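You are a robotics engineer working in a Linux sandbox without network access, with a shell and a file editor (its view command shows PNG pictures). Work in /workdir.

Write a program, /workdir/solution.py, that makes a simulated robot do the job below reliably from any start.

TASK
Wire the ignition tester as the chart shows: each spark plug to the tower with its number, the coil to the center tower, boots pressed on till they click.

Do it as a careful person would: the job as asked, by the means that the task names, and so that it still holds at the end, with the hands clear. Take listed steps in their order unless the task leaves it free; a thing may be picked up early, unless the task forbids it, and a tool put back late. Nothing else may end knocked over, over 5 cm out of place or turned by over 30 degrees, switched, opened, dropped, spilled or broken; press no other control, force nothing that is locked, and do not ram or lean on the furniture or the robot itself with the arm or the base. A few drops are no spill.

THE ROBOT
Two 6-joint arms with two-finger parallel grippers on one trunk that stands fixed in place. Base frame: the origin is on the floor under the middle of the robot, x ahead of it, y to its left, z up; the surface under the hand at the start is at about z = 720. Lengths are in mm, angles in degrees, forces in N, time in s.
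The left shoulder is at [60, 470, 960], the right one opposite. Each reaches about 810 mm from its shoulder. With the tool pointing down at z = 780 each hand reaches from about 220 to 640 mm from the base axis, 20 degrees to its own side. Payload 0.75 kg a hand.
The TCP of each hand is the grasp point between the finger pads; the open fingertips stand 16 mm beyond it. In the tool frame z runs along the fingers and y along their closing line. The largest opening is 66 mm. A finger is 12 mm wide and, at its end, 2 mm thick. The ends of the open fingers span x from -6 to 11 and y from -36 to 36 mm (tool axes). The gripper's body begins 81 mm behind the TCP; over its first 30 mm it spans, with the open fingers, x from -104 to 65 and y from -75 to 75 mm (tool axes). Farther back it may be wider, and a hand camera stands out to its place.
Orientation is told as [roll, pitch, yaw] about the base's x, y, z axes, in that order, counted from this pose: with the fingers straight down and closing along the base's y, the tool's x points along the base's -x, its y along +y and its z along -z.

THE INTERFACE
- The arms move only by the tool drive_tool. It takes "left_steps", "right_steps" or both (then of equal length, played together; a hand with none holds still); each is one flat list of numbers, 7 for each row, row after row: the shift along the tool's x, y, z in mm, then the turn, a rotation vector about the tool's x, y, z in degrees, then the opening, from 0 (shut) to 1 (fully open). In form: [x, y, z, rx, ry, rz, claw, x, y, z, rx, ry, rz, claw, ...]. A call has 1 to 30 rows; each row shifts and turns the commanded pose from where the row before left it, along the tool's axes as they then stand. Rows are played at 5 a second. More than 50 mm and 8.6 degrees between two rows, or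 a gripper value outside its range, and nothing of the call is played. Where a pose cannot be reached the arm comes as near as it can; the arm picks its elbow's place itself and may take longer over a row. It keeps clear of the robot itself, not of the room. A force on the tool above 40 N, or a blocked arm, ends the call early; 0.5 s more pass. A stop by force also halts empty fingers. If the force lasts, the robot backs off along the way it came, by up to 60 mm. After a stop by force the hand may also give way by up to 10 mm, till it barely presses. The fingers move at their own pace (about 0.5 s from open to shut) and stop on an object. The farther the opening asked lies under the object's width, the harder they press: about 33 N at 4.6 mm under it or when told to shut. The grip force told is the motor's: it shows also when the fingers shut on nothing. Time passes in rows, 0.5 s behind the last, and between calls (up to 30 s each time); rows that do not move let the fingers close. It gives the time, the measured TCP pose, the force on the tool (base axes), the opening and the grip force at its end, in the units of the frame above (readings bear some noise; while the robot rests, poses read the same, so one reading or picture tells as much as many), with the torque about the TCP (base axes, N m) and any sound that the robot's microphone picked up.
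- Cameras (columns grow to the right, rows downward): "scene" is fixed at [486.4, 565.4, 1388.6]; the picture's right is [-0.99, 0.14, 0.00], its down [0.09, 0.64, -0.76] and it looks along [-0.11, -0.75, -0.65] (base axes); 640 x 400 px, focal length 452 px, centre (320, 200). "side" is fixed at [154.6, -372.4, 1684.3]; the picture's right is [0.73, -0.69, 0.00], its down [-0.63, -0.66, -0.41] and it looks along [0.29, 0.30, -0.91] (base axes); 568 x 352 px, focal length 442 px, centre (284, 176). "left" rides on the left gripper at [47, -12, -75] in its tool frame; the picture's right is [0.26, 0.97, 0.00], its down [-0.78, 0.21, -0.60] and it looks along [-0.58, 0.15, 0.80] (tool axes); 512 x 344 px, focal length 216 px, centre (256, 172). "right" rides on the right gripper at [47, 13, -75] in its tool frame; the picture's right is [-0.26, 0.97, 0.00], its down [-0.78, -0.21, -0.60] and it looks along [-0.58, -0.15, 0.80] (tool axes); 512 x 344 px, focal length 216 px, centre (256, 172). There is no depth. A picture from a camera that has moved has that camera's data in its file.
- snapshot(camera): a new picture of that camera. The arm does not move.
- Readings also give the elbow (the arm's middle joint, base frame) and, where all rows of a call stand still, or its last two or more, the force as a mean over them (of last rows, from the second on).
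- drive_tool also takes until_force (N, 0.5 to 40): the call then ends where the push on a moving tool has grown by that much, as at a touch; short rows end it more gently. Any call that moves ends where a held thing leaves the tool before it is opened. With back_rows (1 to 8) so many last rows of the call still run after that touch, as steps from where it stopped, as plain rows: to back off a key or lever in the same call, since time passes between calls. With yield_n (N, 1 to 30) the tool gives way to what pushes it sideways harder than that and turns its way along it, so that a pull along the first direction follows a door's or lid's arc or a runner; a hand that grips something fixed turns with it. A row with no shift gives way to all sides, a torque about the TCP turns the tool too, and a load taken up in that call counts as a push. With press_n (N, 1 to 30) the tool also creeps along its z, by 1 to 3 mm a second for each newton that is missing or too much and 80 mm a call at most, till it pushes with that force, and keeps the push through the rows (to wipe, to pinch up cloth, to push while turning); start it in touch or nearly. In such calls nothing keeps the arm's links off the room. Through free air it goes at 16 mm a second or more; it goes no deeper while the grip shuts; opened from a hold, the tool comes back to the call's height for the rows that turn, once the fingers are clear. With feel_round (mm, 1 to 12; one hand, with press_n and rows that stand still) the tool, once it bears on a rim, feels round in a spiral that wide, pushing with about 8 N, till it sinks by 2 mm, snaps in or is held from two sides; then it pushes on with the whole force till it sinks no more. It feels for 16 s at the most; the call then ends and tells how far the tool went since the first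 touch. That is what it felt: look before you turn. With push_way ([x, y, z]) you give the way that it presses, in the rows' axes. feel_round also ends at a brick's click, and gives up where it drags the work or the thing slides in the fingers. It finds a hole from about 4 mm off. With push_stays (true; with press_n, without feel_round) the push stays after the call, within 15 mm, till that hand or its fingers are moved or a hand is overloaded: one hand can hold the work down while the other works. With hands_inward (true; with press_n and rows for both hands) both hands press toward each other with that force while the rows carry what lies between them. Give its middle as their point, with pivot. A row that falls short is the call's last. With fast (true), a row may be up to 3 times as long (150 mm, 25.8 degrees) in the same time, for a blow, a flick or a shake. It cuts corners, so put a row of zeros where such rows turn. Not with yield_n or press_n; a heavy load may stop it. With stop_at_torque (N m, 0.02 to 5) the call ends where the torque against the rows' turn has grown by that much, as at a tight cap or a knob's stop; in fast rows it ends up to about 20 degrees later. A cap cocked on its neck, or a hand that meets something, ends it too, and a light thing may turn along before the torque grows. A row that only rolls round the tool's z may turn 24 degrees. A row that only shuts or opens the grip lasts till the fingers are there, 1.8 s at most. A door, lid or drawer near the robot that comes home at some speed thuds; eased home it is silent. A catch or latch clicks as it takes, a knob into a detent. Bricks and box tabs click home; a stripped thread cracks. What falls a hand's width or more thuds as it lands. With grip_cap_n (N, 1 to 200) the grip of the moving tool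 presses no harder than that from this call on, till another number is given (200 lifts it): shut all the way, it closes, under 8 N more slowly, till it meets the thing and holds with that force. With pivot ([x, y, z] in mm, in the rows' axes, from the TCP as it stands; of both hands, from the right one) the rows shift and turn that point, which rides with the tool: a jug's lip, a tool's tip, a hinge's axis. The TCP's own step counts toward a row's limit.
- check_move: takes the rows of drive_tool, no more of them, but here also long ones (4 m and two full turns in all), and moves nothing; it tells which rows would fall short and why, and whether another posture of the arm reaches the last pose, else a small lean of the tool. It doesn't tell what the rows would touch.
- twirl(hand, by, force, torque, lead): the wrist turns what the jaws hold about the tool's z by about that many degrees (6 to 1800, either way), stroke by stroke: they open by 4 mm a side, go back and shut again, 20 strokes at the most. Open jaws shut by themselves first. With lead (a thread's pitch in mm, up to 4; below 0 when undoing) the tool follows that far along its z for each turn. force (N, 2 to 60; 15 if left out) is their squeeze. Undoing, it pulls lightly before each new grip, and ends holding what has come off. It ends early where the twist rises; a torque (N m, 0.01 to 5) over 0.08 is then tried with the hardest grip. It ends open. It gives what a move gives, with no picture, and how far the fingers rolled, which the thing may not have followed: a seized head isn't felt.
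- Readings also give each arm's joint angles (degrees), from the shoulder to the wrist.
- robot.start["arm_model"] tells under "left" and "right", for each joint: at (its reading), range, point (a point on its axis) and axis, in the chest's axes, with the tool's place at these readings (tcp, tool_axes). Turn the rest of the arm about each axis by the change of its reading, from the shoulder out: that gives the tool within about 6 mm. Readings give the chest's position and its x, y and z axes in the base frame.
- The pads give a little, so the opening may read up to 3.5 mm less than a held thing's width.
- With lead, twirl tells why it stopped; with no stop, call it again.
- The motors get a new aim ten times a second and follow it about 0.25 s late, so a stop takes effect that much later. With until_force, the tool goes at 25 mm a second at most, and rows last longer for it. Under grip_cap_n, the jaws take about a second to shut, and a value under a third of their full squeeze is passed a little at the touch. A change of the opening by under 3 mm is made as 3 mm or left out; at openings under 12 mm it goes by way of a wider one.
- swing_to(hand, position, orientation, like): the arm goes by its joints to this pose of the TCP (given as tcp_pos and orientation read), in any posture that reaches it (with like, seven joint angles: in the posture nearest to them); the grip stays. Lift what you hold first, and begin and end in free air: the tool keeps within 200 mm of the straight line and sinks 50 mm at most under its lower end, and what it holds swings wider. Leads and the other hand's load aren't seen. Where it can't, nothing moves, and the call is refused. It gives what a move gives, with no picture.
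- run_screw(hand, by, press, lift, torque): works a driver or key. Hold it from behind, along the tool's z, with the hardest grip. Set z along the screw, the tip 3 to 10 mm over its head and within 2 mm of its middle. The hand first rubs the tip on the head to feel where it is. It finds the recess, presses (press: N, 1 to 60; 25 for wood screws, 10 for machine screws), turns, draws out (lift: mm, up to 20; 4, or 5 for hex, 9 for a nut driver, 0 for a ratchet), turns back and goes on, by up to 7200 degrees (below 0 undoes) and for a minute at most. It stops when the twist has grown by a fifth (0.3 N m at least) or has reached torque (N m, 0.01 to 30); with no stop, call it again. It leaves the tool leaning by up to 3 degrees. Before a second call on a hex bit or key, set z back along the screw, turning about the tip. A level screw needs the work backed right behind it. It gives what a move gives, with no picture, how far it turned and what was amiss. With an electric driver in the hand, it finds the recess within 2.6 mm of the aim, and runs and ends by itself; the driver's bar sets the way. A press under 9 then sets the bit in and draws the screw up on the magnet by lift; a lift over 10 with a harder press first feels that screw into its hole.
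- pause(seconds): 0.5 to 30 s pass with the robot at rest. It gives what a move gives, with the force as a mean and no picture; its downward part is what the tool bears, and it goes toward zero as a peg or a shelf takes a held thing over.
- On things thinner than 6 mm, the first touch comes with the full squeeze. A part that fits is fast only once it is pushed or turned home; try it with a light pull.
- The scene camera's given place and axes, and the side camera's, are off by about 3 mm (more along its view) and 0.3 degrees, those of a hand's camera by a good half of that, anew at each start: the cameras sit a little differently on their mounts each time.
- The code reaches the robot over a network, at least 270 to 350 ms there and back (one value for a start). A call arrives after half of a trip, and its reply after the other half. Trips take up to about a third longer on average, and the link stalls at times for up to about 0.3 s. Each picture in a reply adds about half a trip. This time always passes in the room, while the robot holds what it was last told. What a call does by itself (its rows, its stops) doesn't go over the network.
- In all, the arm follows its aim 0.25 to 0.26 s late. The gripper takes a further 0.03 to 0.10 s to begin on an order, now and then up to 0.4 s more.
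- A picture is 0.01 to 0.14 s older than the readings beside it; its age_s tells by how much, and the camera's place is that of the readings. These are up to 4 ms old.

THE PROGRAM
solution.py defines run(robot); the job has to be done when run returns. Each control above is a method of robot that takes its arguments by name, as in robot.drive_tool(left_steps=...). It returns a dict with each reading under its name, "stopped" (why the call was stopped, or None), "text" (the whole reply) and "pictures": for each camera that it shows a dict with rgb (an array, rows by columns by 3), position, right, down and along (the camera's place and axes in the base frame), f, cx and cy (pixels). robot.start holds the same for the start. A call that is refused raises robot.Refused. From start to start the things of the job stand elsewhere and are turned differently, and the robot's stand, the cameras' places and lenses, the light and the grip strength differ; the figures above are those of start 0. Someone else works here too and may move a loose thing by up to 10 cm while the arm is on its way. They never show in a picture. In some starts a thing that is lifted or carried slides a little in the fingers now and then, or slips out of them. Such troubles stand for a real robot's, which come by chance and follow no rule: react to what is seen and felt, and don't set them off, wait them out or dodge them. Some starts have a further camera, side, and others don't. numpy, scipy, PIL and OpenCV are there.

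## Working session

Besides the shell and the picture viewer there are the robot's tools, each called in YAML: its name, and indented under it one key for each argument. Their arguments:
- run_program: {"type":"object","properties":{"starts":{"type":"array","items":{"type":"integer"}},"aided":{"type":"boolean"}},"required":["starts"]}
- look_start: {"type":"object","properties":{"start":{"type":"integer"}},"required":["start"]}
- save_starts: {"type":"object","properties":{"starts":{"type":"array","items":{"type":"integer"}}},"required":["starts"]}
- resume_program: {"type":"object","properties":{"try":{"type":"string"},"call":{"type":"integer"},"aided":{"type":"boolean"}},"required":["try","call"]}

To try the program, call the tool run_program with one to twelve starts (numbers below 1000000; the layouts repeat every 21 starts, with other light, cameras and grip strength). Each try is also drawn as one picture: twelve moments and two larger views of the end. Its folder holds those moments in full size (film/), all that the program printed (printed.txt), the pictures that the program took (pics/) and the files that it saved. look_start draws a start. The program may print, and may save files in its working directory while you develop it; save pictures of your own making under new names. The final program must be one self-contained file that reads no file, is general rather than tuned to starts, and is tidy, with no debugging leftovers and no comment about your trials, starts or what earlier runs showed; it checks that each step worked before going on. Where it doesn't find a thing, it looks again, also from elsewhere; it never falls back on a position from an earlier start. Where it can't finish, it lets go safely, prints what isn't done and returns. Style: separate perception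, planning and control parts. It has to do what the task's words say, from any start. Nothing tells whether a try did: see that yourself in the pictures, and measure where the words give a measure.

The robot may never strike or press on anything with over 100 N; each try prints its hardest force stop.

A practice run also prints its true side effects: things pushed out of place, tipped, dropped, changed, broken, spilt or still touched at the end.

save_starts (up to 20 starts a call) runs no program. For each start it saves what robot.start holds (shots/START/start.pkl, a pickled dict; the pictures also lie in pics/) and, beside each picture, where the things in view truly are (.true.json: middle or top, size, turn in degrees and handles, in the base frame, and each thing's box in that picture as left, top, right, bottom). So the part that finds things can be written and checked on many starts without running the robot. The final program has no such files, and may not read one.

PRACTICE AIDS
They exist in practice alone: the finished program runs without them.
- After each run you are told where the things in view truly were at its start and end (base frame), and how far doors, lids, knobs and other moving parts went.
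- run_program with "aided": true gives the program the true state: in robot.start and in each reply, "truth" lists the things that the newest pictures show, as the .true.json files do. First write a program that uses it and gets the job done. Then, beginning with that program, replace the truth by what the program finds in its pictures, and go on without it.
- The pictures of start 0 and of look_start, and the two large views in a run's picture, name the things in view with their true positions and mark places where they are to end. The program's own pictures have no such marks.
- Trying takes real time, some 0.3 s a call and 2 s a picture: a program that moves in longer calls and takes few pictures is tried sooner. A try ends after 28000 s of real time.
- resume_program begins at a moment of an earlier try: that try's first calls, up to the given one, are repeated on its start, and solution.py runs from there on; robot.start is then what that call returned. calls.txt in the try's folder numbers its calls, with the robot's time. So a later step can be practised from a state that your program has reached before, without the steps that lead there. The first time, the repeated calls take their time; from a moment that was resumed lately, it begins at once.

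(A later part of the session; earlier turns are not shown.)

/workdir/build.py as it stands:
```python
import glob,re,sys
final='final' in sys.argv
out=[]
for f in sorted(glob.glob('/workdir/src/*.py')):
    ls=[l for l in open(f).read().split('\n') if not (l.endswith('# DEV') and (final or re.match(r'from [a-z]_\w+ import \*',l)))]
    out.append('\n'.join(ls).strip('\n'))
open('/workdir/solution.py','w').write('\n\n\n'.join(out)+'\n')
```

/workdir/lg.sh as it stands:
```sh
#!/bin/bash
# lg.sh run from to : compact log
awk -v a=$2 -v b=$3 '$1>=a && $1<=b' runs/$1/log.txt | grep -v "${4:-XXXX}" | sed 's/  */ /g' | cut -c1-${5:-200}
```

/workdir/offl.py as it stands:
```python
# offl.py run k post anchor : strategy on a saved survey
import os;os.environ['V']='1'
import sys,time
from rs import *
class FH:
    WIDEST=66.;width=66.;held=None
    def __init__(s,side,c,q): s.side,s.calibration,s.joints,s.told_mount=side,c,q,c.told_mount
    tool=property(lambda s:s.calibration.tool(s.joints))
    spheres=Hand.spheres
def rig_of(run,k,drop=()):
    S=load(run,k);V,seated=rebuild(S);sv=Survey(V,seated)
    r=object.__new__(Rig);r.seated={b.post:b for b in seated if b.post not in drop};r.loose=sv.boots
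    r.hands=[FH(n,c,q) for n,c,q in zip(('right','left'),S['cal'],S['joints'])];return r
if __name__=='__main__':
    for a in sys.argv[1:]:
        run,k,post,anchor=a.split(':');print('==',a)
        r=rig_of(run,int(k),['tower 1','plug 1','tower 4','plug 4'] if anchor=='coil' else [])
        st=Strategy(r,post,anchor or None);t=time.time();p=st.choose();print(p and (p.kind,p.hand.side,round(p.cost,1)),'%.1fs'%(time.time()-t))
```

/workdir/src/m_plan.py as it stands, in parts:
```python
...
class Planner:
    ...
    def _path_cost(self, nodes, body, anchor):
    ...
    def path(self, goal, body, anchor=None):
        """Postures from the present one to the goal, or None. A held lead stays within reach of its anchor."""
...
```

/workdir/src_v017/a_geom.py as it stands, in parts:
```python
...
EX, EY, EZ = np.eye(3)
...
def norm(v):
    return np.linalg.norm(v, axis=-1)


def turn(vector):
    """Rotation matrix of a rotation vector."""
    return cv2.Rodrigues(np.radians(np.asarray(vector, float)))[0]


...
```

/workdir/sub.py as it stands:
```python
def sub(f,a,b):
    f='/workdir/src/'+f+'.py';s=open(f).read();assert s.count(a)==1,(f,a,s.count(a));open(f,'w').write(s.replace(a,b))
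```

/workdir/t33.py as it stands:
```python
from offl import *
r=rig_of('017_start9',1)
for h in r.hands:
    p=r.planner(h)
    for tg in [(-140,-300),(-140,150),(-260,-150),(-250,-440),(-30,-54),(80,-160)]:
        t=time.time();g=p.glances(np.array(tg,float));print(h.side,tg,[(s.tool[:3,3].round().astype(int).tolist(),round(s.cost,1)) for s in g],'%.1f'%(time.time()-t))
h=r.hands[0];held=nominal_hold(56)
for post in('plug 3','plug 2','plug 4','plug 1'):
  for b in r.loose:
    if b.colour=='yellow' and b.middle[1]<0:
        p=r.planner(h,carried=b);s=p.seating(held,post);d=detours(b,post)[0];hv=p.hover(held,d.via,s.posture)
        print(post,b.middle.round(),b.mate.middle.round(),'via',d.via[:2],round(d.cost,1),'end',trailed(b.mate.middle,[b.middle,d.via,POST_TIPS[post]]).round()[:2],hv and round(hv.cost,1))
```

```bash
cd /workdir && export OMP_NUM_THREADS=1 OPENBLAS_NUM_THREADS=1 && python - <<'EOF'
from sub import sub
sub('m_plan','''    """Where a lead's free end is dragged as the other one is raised from the first point and goes by the rest."""''',
'''    """Where a lead's free end is dragged as the other one is raised from the first point and goes by the rest.

    Turning the raised boot twists the lead, which swings it a little toward the tester.
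    """''')
sub('m_plan','''    return np.r_[end, 0]
''','''    arch = np.r_[end - way_points[-1], 0]
    return np.r_[way_points[-1], 0] + turn(-10 * np.sign(arch[1]) * EZ) @ arch
''')
sub('m_plan','    def _path_cost(self, nodes, body, anchor):','    def _path_cost(self, nodes, body, boot):')
sub('m_plan','''        if anchor is not None:
            leash = norm(tools[:, :3, 3] - anchor)
            over = np.maximum(leash - max(self.LEASH, leash[0] + 8, leash[-1] + 8), 0)
            short, clear = short + over, clear and over.max() < 20
''','''        if boot and boot.mate and boot.mate.post:
            leash = norm(tools[:, :3, 3] - boot.mate.tail)
            over = np.maximum(leash - max(self.LEASH, leash[0] + 8, leash[-1] + 8), 0)
            short, clear = short + over, clear and over.max() < 20
        elif boot:
            short += 0.015 * np.maximum(tools[:, 2, 3] - tools[[0, -1], 2, 3].max() - 15, 0)
''')
sub('m_plan','''    def path(self, goal, body, anchor=None):
        """Postures from the present one to the goal, or None. A held lead stays within reach of its anchor."""
        start, model = self.joints, self.calibration.model
        best = self._path_cost([start, goal], body, anchor)
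''','''    def path(self, goal, body, boot=None):
        """Postures from the present one to the goal, or None.

        A held boot stays within reach of its seated mate, or so low that a loose one is not lifted off the table.
        """
        start, model = self.joints, self.calibration.model
        best = self._path_cost([start, goal], body, boot)
''')
sub('m_plan','self._path_cost([start, *vias, goal], body, anchor)','self._path_cost([start, *vias, goal], body, boot)')
sub('p_control','''        anchor = boot.mate.tail if boot and boot.mate and boot.mate.post else None
''','')
sub('p_control','.path(posture, body, anchor)','.path(posture, body, boot)')
EOF
python build.py; python t33.py 2>&1 | sed 's/np.float64//g;s/  */ /g' | grep plug
```

```text
plug 3 [-148. -270. 14.] [-149. 180. 9.] via [-210. -309.5] 1.7 end [-117. 41.] 2.6
plug 3 [ -88. -258. 9.] [-106. 191. 9.] via [-210. -309.5] 2.9 end [-85. 29.] 2.6
plug 3 [-180. -325. 9.] [-181. 124. 9.] via [ -30. -309.5] 1.0 end [-111. 20.] 1.3
plug 3 [-114. -325. 9.] [-113. 125. 9.] via [-210. -309.5] 2.9 end [-86. 29.] 2.6
plug 2 [-148. -270. 14.] [-149. 180. 9.] via [ 0. -179.5] 1.5 end [-79. 141.] 0.8
plug 2 [ -88. -258. 9.] [-106. 191. 9.] via [-180. -259.5] 2.3 end [-73. 81.] 2.4
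plug 2 [-180. -325. 9.] [-181. 124. 9.] via [ 0. -259.5] 0.8 end [-114. 56.] 1.2
plug 2 [-114. -325. 9.] [-113. 125. 9.] via [-210. -259.5] 2.1 end [-80. 77.] 2.6
plug 4 [-148. -270. 14.] [-149. 180. 9.] via [-210. -359.5] 1.6 end [-120. -8.] 2.5
plug 4 [ -88. -258. 9.] [-106. 191. 9.] via [-210. -359.5] 2.7 end [-89. -19.] 2.5
plug 4 [-180. -325. 9.] [-181. 124. 9.] via [ -90. -359.5] 1.2 end [-117. -13.] 1.7
plug 4 [-114. -325. 9.] [-113. 125. 9.] via [-210. -359.5] 2.6 end [-91. -18.] 2.5
plug 1 [-148. -270. 14.] [-149. 180. 9.] via [ -30. -209.5] 1.1 end [-92. 123.] 1.5
plug 1 [ -88. -258. 9.] [-106. 191. 9.] via [-210. -209.5] 2.2 end [-75. 124.] 2.7
plug 1 [-180. -325. 9.] [-181. 124. 9.] via [ 0. -129.5] 0.1 end [-135. 152.] 1.2
plug 1 [-114. -325. 9.] [-113. 125. 9.] via [ 0. -129.5] 1.5 end [-67. 140.] 1.2
```

run_program:
  starts: [37,34,30,23,6,14]

```text
start 37: the program ran to its end; ended at 856 s after 450 calls; force stops 10, the hardest at 45 N; side effects: none; picture: runs/018_start37/film.png
truly, at the start (base frame, mm): plug lead middle [378.0, -273.0, 725.0]; lead boot middle [389.0, -49.0, 729.0], turned -3.0 degrees; lead boot middle [365.0, -497.0, 729.0], turned -3.0 degrees; plug lead middle [425.0, -190.0, 725.0]; lead boot middle [429.0, 34.0, 729.0], turned -1.0 degrees; lead boot middle [419.0, -414.0, 729.0], turned -1.0 degrees; plug lead middle [459.0, -263.0, 725.0]; lead boot middle [460.0, -39.0, 729.0], turned 0.0 degrees; lead boot middle [456.0, -487.0, 729.0], turned -1.0 degrees; plug lead middle [483.0, -186.0, 725.0]; lead boot middle [482.0, 38.0, 729.0], turned -1.0 degrees; lead boot middle [493.0, -410.0, 729.0], turned 3.0 degrees; coil lead middle [587.0, 67.0, 816.0]; lead boot middle [576.0, 2.0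, 865.0], turned -91.0 degrees; lead boot middle [465.0, 100.0, 729.0], turned -93.0 degrees; dented float middle [547.0, 303.0, 730.0], turned -91.0 degrees
truly, at the end (base frame, mm): plug lead middle [578.0, -318.0, 938.0]; lead boot middle [572.0, -193.0, 860.0], turned 78.0 degrees; lead boot middle [566.0, -428.0, 808.0], turned -176.0 degrees; plug lead middle [598.0, -253.0, 932.0]; lead boot middle [605.0, -118.0, 860.0], turned 96.0 degrees; lead boot middle [568.0, -378.0, 807.0], turned -135.0 degrees; plug lead middle [594.0, -262.0, 947.0]; lead boot middle [603.0, -180.0, 860.0], turned 63.0 degrees; lead boot middle [569.0, -328.0, 806.0], turned -142.0 degrees; plug lead middle [557.0, -225.0, 947.0]; lead boot middle [528.0, -147.0, 860.0], turned 137.0 degrees; lead boot middle [570.0, -278.0, 806.0], turned -171.0 degrees; coil lead middle [536.0, -77.0, 898.0]; lead boot middle [576.0, 1.0, 865.0], turned -83.0 degrees; lead boot middle [573.0, -148.0, 860.0], turned -5.0 degrees; thumb screw middle [530.0, 423.0, 844.0], turned -91.0 degrees
solution.py:2135: RuntimeWarning: overflow encountered in cast
  keep("survey", dict(views=[dict(rgb=v.picture.rgb.astype(np.uint8), f=v.picture.focal, c=v.picture.centre, camera=v.camera, horizon=v.horizon.astype(np.float16)) for v in views], boots=A, cal=[h.calibration for h in rig.hands], joints=[h.joints for h in rig.hands]))  # DEV
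plug 4: the hands' cameras did not see the tester where it was
Done: all nine boots clicked home.

start 34: the program ran to its end; ended at 813 s after 437 calls; force stops 0; side effects: none; picture: runs/018_start34/film.png
truly, at the start (base frame, mm): plug lead middle [317.0, -162.0, 724.0]; lead boot middle [293.0, 59.0, 715.0], turned -18.0 degrees; lead boot middle [319.0, -386.0, 729.0], turned -3.0 degrees; plug lead middle [354.0, -52.0, 725.0]; lead boot middle [348.0, 172.0, 729.0], turned 4.0 degrees; lead boot middle [353.0, -276.0, 729.0], turned 1.0 degrees; plug lead middle [386.0, -175.0, 725.0]; lead boot middle [407.0, 48.0, 729.0], turned -5.0 degrees; lead boot middle [365.0, -398.0, 729.0], turned -5.0 degrees; plug lead middle [440.0, -109.0, 725.0]; lead boot middle [460.0, 114.0, 729.0], turned -5.0 degrees; lead boot middle [423.0, -332.0, 729.0], turned -5.0 degrees; coil lead middle [556.0, 153.0, 816.0]; lead boot middle [541.0, 88.0, 865.0], turned -95.0 degrees; lead boot middle [435.0, 192.0, 729.0], turned -96.0 degrees
truly, at the end (base frame, mm): plug lead middle [546.0, -169.0, 931.0]; lead boot middle [563.0, -33.0, 860.0], turned 85.0 degrees; lead boot middle [511.0, -291.0, 806.0], turned 172.0 degrees; plug lead middle [524.0, -229.0, 937.0]; lead boot middle [526.0, -106.0, 860.0], turned 102.0 degrees; lead boot middle [507.0, -341.0, 806.0], turned -129.0 degrees; plug lead middle [540.0, -175.0, 947.0]; lead boot middle [558.0, -95.0, 860.0], turned 52.0 degrees; lead boot middle [515.0, -241.0, 806.0], turned -146.0 degrees; plug lead middle [509.0, -135.0, 949.0]; lead boot middle [486.0, -58.0, 860.0], turned 8.0 degrees; lead boot middle [519.0, -191.0, 807.0], turned -156.0 degrees; coil lead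 middle [543.0, 46.0, 889.0]; lead boot middle [541.0, 88.0, 865.0], turned -94.0 degrees; lead boot middle [529.0, -62.0, 860.0], turned -93.0 degrees; green-banded pushrod middle [471.0, -545.0, 809.0], turned -94.0 degrees
solution.py:2135: RuntimeWarning: overflow encountered in cast
  keep("survey", dict(views=[dict(rgb=v.picture.rgb.astype(np.uint8), f=v.picture.focal, c=v.picture.centre, camera=v.camera, horizon=v.horizon.astype(np.float16)) for v in views], boots=A, cal=[h.calibration for h in rig.hands], joints=[h.joints for h in rig.hands]))  # DEV
Done: all nine boots clicked home.

start 30: the program ran to its end; ended at 774 s after 431 calls; force stops 0; side effects: none; picture: runs/018_start30/film.png
truly, at the start (base frame, mm): plug lead middle [357.0, -121.0, 725.0]; lead boot middle [356.0, 103.0, 729.0], turned 0.0 degrees; lead boot middle [355.0, -345.0, 729.0], turned 0.0 degrees; plug lead middle [390.0, -66.0, 725.0]; lead boot middle [389.0, 158.0, 729.0], turned 0.0 degrees; lead boot middle [388.0, -290.0, 729.0], turned 0.0 degrees; plug lead middle [422.0, -121.0, 725.0]; lead boot middle [422.0, 103.0, 729.0], turned 0.0 degrees; lead boot middle [421.0, -345.0, 729.0], turned 0.0 degrees; plug lead middle [439.0, -54.0, 725.0]; lead boot middle [433.0, 170.0, 729.0], turned 2.0 degrees; lead boot middle [448.0, -278.0, 729.0], turned 2.0 degrees; coil lead middle [547.0, 194.0, 816.0]; lead boot middle [537.0, 129.0, 865.0], turned -90.0 degrees; lead boot middle [423.0, 224.0, 729.0], turned -91.0 degrees
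truly, at the end (base frame, mm): plug lead middle [562.0, -128.0, 932.0]; lead boot middle [568.0, 10.0, 860.0], turned 52.0 degrees; lead boot middle [536.0, -251.0, 806.0], turned -132.0 degrees; plug lead middle [557.0, -137.0, 947.0]; lead boot middle [568.0, -52.0, 860.0], turned 46.0 degrees; lead boot middle [537.0, -201.0, 806.0], turned -151.0 degrees; plug lead middle [543.0, -187.0, 937.0]; lead boot middle [537.0, -65.0, 860.0], turned 103.0 degrees; lead boot middle [536.0, -301.0, 806.0], turned -125.0 degrees; plug lead middle [522.0, -96.0, 948.0]; lead boot middle [493.0, -21.0, 860.0], turned 64.0 degrees; lead boot middle [536.0, -151.0, 807.0], turned -169.0 degrees; coil lead middle [544.0, 85.0, 891.0]; lead boot middle [537.0, 129.0, 865.0], turned -90.0 degrees; lead boot middle [537.0, -21.0, 860.0], turned -89.0 degrees; thumb screw middle [482.0, 549.0, 844.0], turned -90.0 degrees
solution.py:2135: RuntimeWarning: overflow encountered in cast
  keep("survey", dict(views=[dict(rgb=v.picture.rgb.astype(np.uint8), f=v.picture.focal, c=v.picture.centre, camera=v.camera, horizon=v.horizon.astype(np.float16)) for v in views], boots=A, cal=[h.calibration for h in rig.hands], joints=[h.joints for h in rig.hands]))  # DEV
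Done: all nine boots clicked home.

start 23: the program ran to its end; ended at 778 s after 429 calls; force stops 0; side effects: none; picture: runs/018_start23/film.png
truly, at the start (base frame, mm): plug lead middle [323.0, -221.0, 725.0]; lead boot middle [345.0, 2.0, 729.0], turned -6.0 degrees; lead boot middle [298.0, -443.0, 729.0], turned -6.0 degrees; plug lead middle [363.0, -112.0, 725.0]; lead boot middle [374.0, 111.0, 729.0], turned -3.0 degrees; lead boot middle [351.0, -336.0, 729.0], turned -3.0 degrees; plug lead middle [395.0, -218.0, 725.0]; lead boot middle [417.0, 5.0, 729.0], turned -6.0 degrees; lead boot middle [374.0, -441.0, 729.0], turned -6.0 degrees; plug lead middle [441.0, -144.0, 725.0]; lead boot middle [458.0, 79.0, 729.0], turned -4.0 degrees; lead boot middle [427.0, -368.0, 729.0], turned -4.0 degrees; coil lead middle [556.0, 107.0, 816.0]; lead boot middle [541.0, 42.0, 865.0], turned -95.0 degrees; lead boot middle [435.0, 146.0, 729.0], turned -96.0 degrees; green-banded pushrod middle [468.0, -590.0, 809.0], turned -95.0 degrees
truly, at the end (base frame, mm): plug lead middle [547.0, -217.0, 931.0]; lead boot middle [562.0, -79.0, 860.0], turned 57.0 degrees; lead boot middle [509.0, -337.0, 806.0], turned -153.0 degrees; plug lead middle [525.0, -273.0, 938.0]; lead boot middle [525.0, -151.0, 860.0], turned 114.0 degrees; lead boot middle [505.0, -386.0, 808.0], turned -135.0 degrees; plug lead middle [540.0, -222.0, 947.0]; lead boot middle [557.0, -141.0, 860.0], turned 87.0 degrees; lead boot middle [514.0, -287.0, 806.0], turned -154.0 degrees; plug lead middle [510.0, -180.0, 948.0]; lead boot middle [485.0, -104.0, 860.0], turned 72.0 degrees; lead boot middle [518.0, -237.0, 806.0], turned -171.0 degrees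; coil lead middle [549.0, -12.0, 903.0]; lead boot middle [541.0, 42.0, 865.0], turned -94.0 degrees; lead boot middle [528.0, -108.0, 860.0], turned -136.0 degrees; thumb screw middle [520.0, 465.0, 844.0], turned -95.0 degrees
solution.py:2135: RuntimeWarning: overflow encountered in cast
  keep("survey", dict(views=[dict(rgb=v.picture.rgb.astype(np.uint8), f=v.picture.focal, c=v.picture.centre, camera=v.camera, horizon=v.horizon.astype(np.float16)) for v in views], boots=A, cal=[h.calibration for h in rig.hands], joints=[h.joints for h in rig.hands]))  # DEV
Done: all nine boots clicked home.

start 6: the program ran to its end; ended at 1538 s after 731 calls; force stops 1, the hardest at 62 N; side effects: none; picture: runs/018_start6/film.png
truly, at the start (base frame, mm): plug lead middle [311.0, -152.0, 725.0]; lead boot middle [344.0, 69.0, 729.0], turned -9.0 degrees; lead boot middle [275.0, -373.0, 729.0], turned -9.0 degrees; plug lead middle [367.0, -114.0, 725.0]; lead boot middle [398.0, 108.0, 729.0], turned -8.0 degrees; lead boot middle [333.0, -336.0, 729.0], turned -8.0 degrees; plug lead middle [384.0, -217.0, 725.0]; lead boot middle [408.0, 6.0, 729.0], turned -6.0 degrees; lead boot middle [361.0, -439.0, 729.0], turned -6.0 degrees; plug lead middle [430.0, 1.0, 727.0]; lead boot middle [469.0, 221.0, 731.0], turned -25.0 degrees; lead boot middle [406.0, -222.0, 729.0], turned -4.0 degrees; coil lead middle [544.0, 120.0, 816.0]; lead boot middle [528.0, 55.0, 865.0], turned -96.0 degrees; lead boot middle [425.0, 163.0, 729.0], turned -98.0 degrees; green-banded pushrod middle [436.0, -575.0, 809.0], turned -96.0 degrees
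truly, at the end (base frame, mm): plug lead middle [500.0, -264.0, 938.0]; lead boot middle [506.0, -137.0, 860.0], turned -19.0 degrees; lead boot middle [479.0, -372.0, 807.0], turned -154.0 degrees; plug lead middle [528.0, -196.0, 930.0]; lead boot middle [545.0, -66.0, 860.0], turned 44.0 degrees; lead boot middle [485.0, -322.0, 807.0], turned 145.0 degrees; plug lead middle [523.0, -207.0, 947.0]; lead boot middle [538.0, -128.0, 860.0], turned 82.0 degrees; lead boot middle [491.0, -272.0, 807.0], turned -144.0 degrees; plug lead middle [472.0, -111.0, 847.0]; lead boot middle [489.0, -127.0, 735.0], turned 14.0 degrees; lead boot middle [497.0, -223.0, 808.0], turned -58.0 degrees; coil lead middle [483.0, 8.0, 828.0]; lead boot middle [527.0, 55.0, 865.0], turned -95.0 degrees; lead boot middle [341.0, -61.0, 738.0], turned -112.0 degrees; thumb screw middle [519.0, 479.0, 844.0], turned -96.0 degrees
solution.py:2135: RuntimeWarning: overflow encountered in cast
  keep("survey", dict(views=[dict(rgb=v.picture.rgb.astype(np.uint8), f=v.picture.focal, c=v.picture.centre, camera=v.camera, horizon=v.horizon.astype(np.float16)) for v in views], boots=A, cal=[h.calibration for h in rig.hands], joints=[h.joints for h in rig.hands]))  # DEV
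center tower: the fingers closed to 1 mm
center tower: the boot for it is not found
tower 1: the boot for it is not found
center tower: the boot for it is not found
tower 1: the boot for it is not found
Not done: no boot on center tower, no boot on tower 1

start 14: the program ran to its end; ended at 827 s after 438 calls; force stops 0; side effects: none; picture: runs/018_start14/film.png
truly, at the start (base frame, mm): plug lead middle [342.0, -62.0, 725.0]; lead boot middle [348.0, 162.0, 729.0], turned -2.0 degrees; lead boot middle [333.0, -286.0, 729.0], turned -2.0 degrees; plug lead middle [356.0, -143.0, 725.0]; lead boot middle [368.0, 81.0, 729.0], turned -3.0 degrees; lead boot middle [341.0, -366.0, 729.0], turned -3.0 degrees; plug lead middle [399.0, -202.0, 725.0]; lead boot middle [413.0, 22.0, 729.0], turned -4.0 degrees; lead boot middle [384.0, -425.0, 729.0], turned -4.0 degrees; plug lead middle [440.0, -139.0, 725.0]; lead boot middle [460.0, 84.0, 729.0], turned -5.0 degrees; lead boot middle [422.0, -363.0, 729.0], turned -5.0 degrees; coil lead middle [555.0, 112.0, 816.0]; lead boot middle [539.0, 48.0, 865.0], turned -95.0 degrees; lead boot middle [434.0, 152.0, 729.0], turned -96.0 degrees; green-banded pushrod middle [466.0, -584.0, 809.0], turned -95.0 degrees
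truly, at the end (base frame, mm): plug lead middle [522.0, -270.0, 937.0]; lead boot middle [523.0, -146.0, 860.0], turned 118.0 degrees; lead boot middle [503.0, -381.0, 806.0], turned -134.0 degrees; plug lead middle [545.0, -210.0, 932.0]; lead boot middle [561.0, -74.0, 860.0], turned 47.0 degrees; lead boot middle [507.0, -331.0, 806.0], turned -158.0 degrees; plug lead middle [540.0, -217.0, 947.0]; lead boot middle [555.0, -135.0, 860.0], turned 86.0 degrees; lead boot middle [512.0, -281.0, 806.0], turned -153.0 degrees; plug lead middle [508.0, -174.0, 948.0]; lead boot middle [483.0, -98.0, 860.0], turned 80.0 degrees; lead boot middle [515.0, -231.0, 806.0], turned -173.0 degrees; coil lead middle [543.0, 4.0, 890.0]; lead boot middle [539.0, 48.0, 865.0], turned -95.0 degrees; lead boot middle [527.0, -101.0, 860.0], turned -99.0 degrees; thumb screw middle [519.0, 471.0, 844.0], turned -95.0 degrees
solution.py:2135: RuntimeWarning: overflow encountered in cast
  keep("survey", dict(views=[dict(rgb=v.picture.rgb.astype(np.uint8), f=v.picture.focal, c=v.picture.centre, camera=v.camera, horizon=v.horizon.astype(np.float16)) for v in views], boots=A, cal=[h.calibration for h in rig.hands], joints=[h.joints for h in rig.hands]))  # DEV
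Done: all nine boots clicked home.
```

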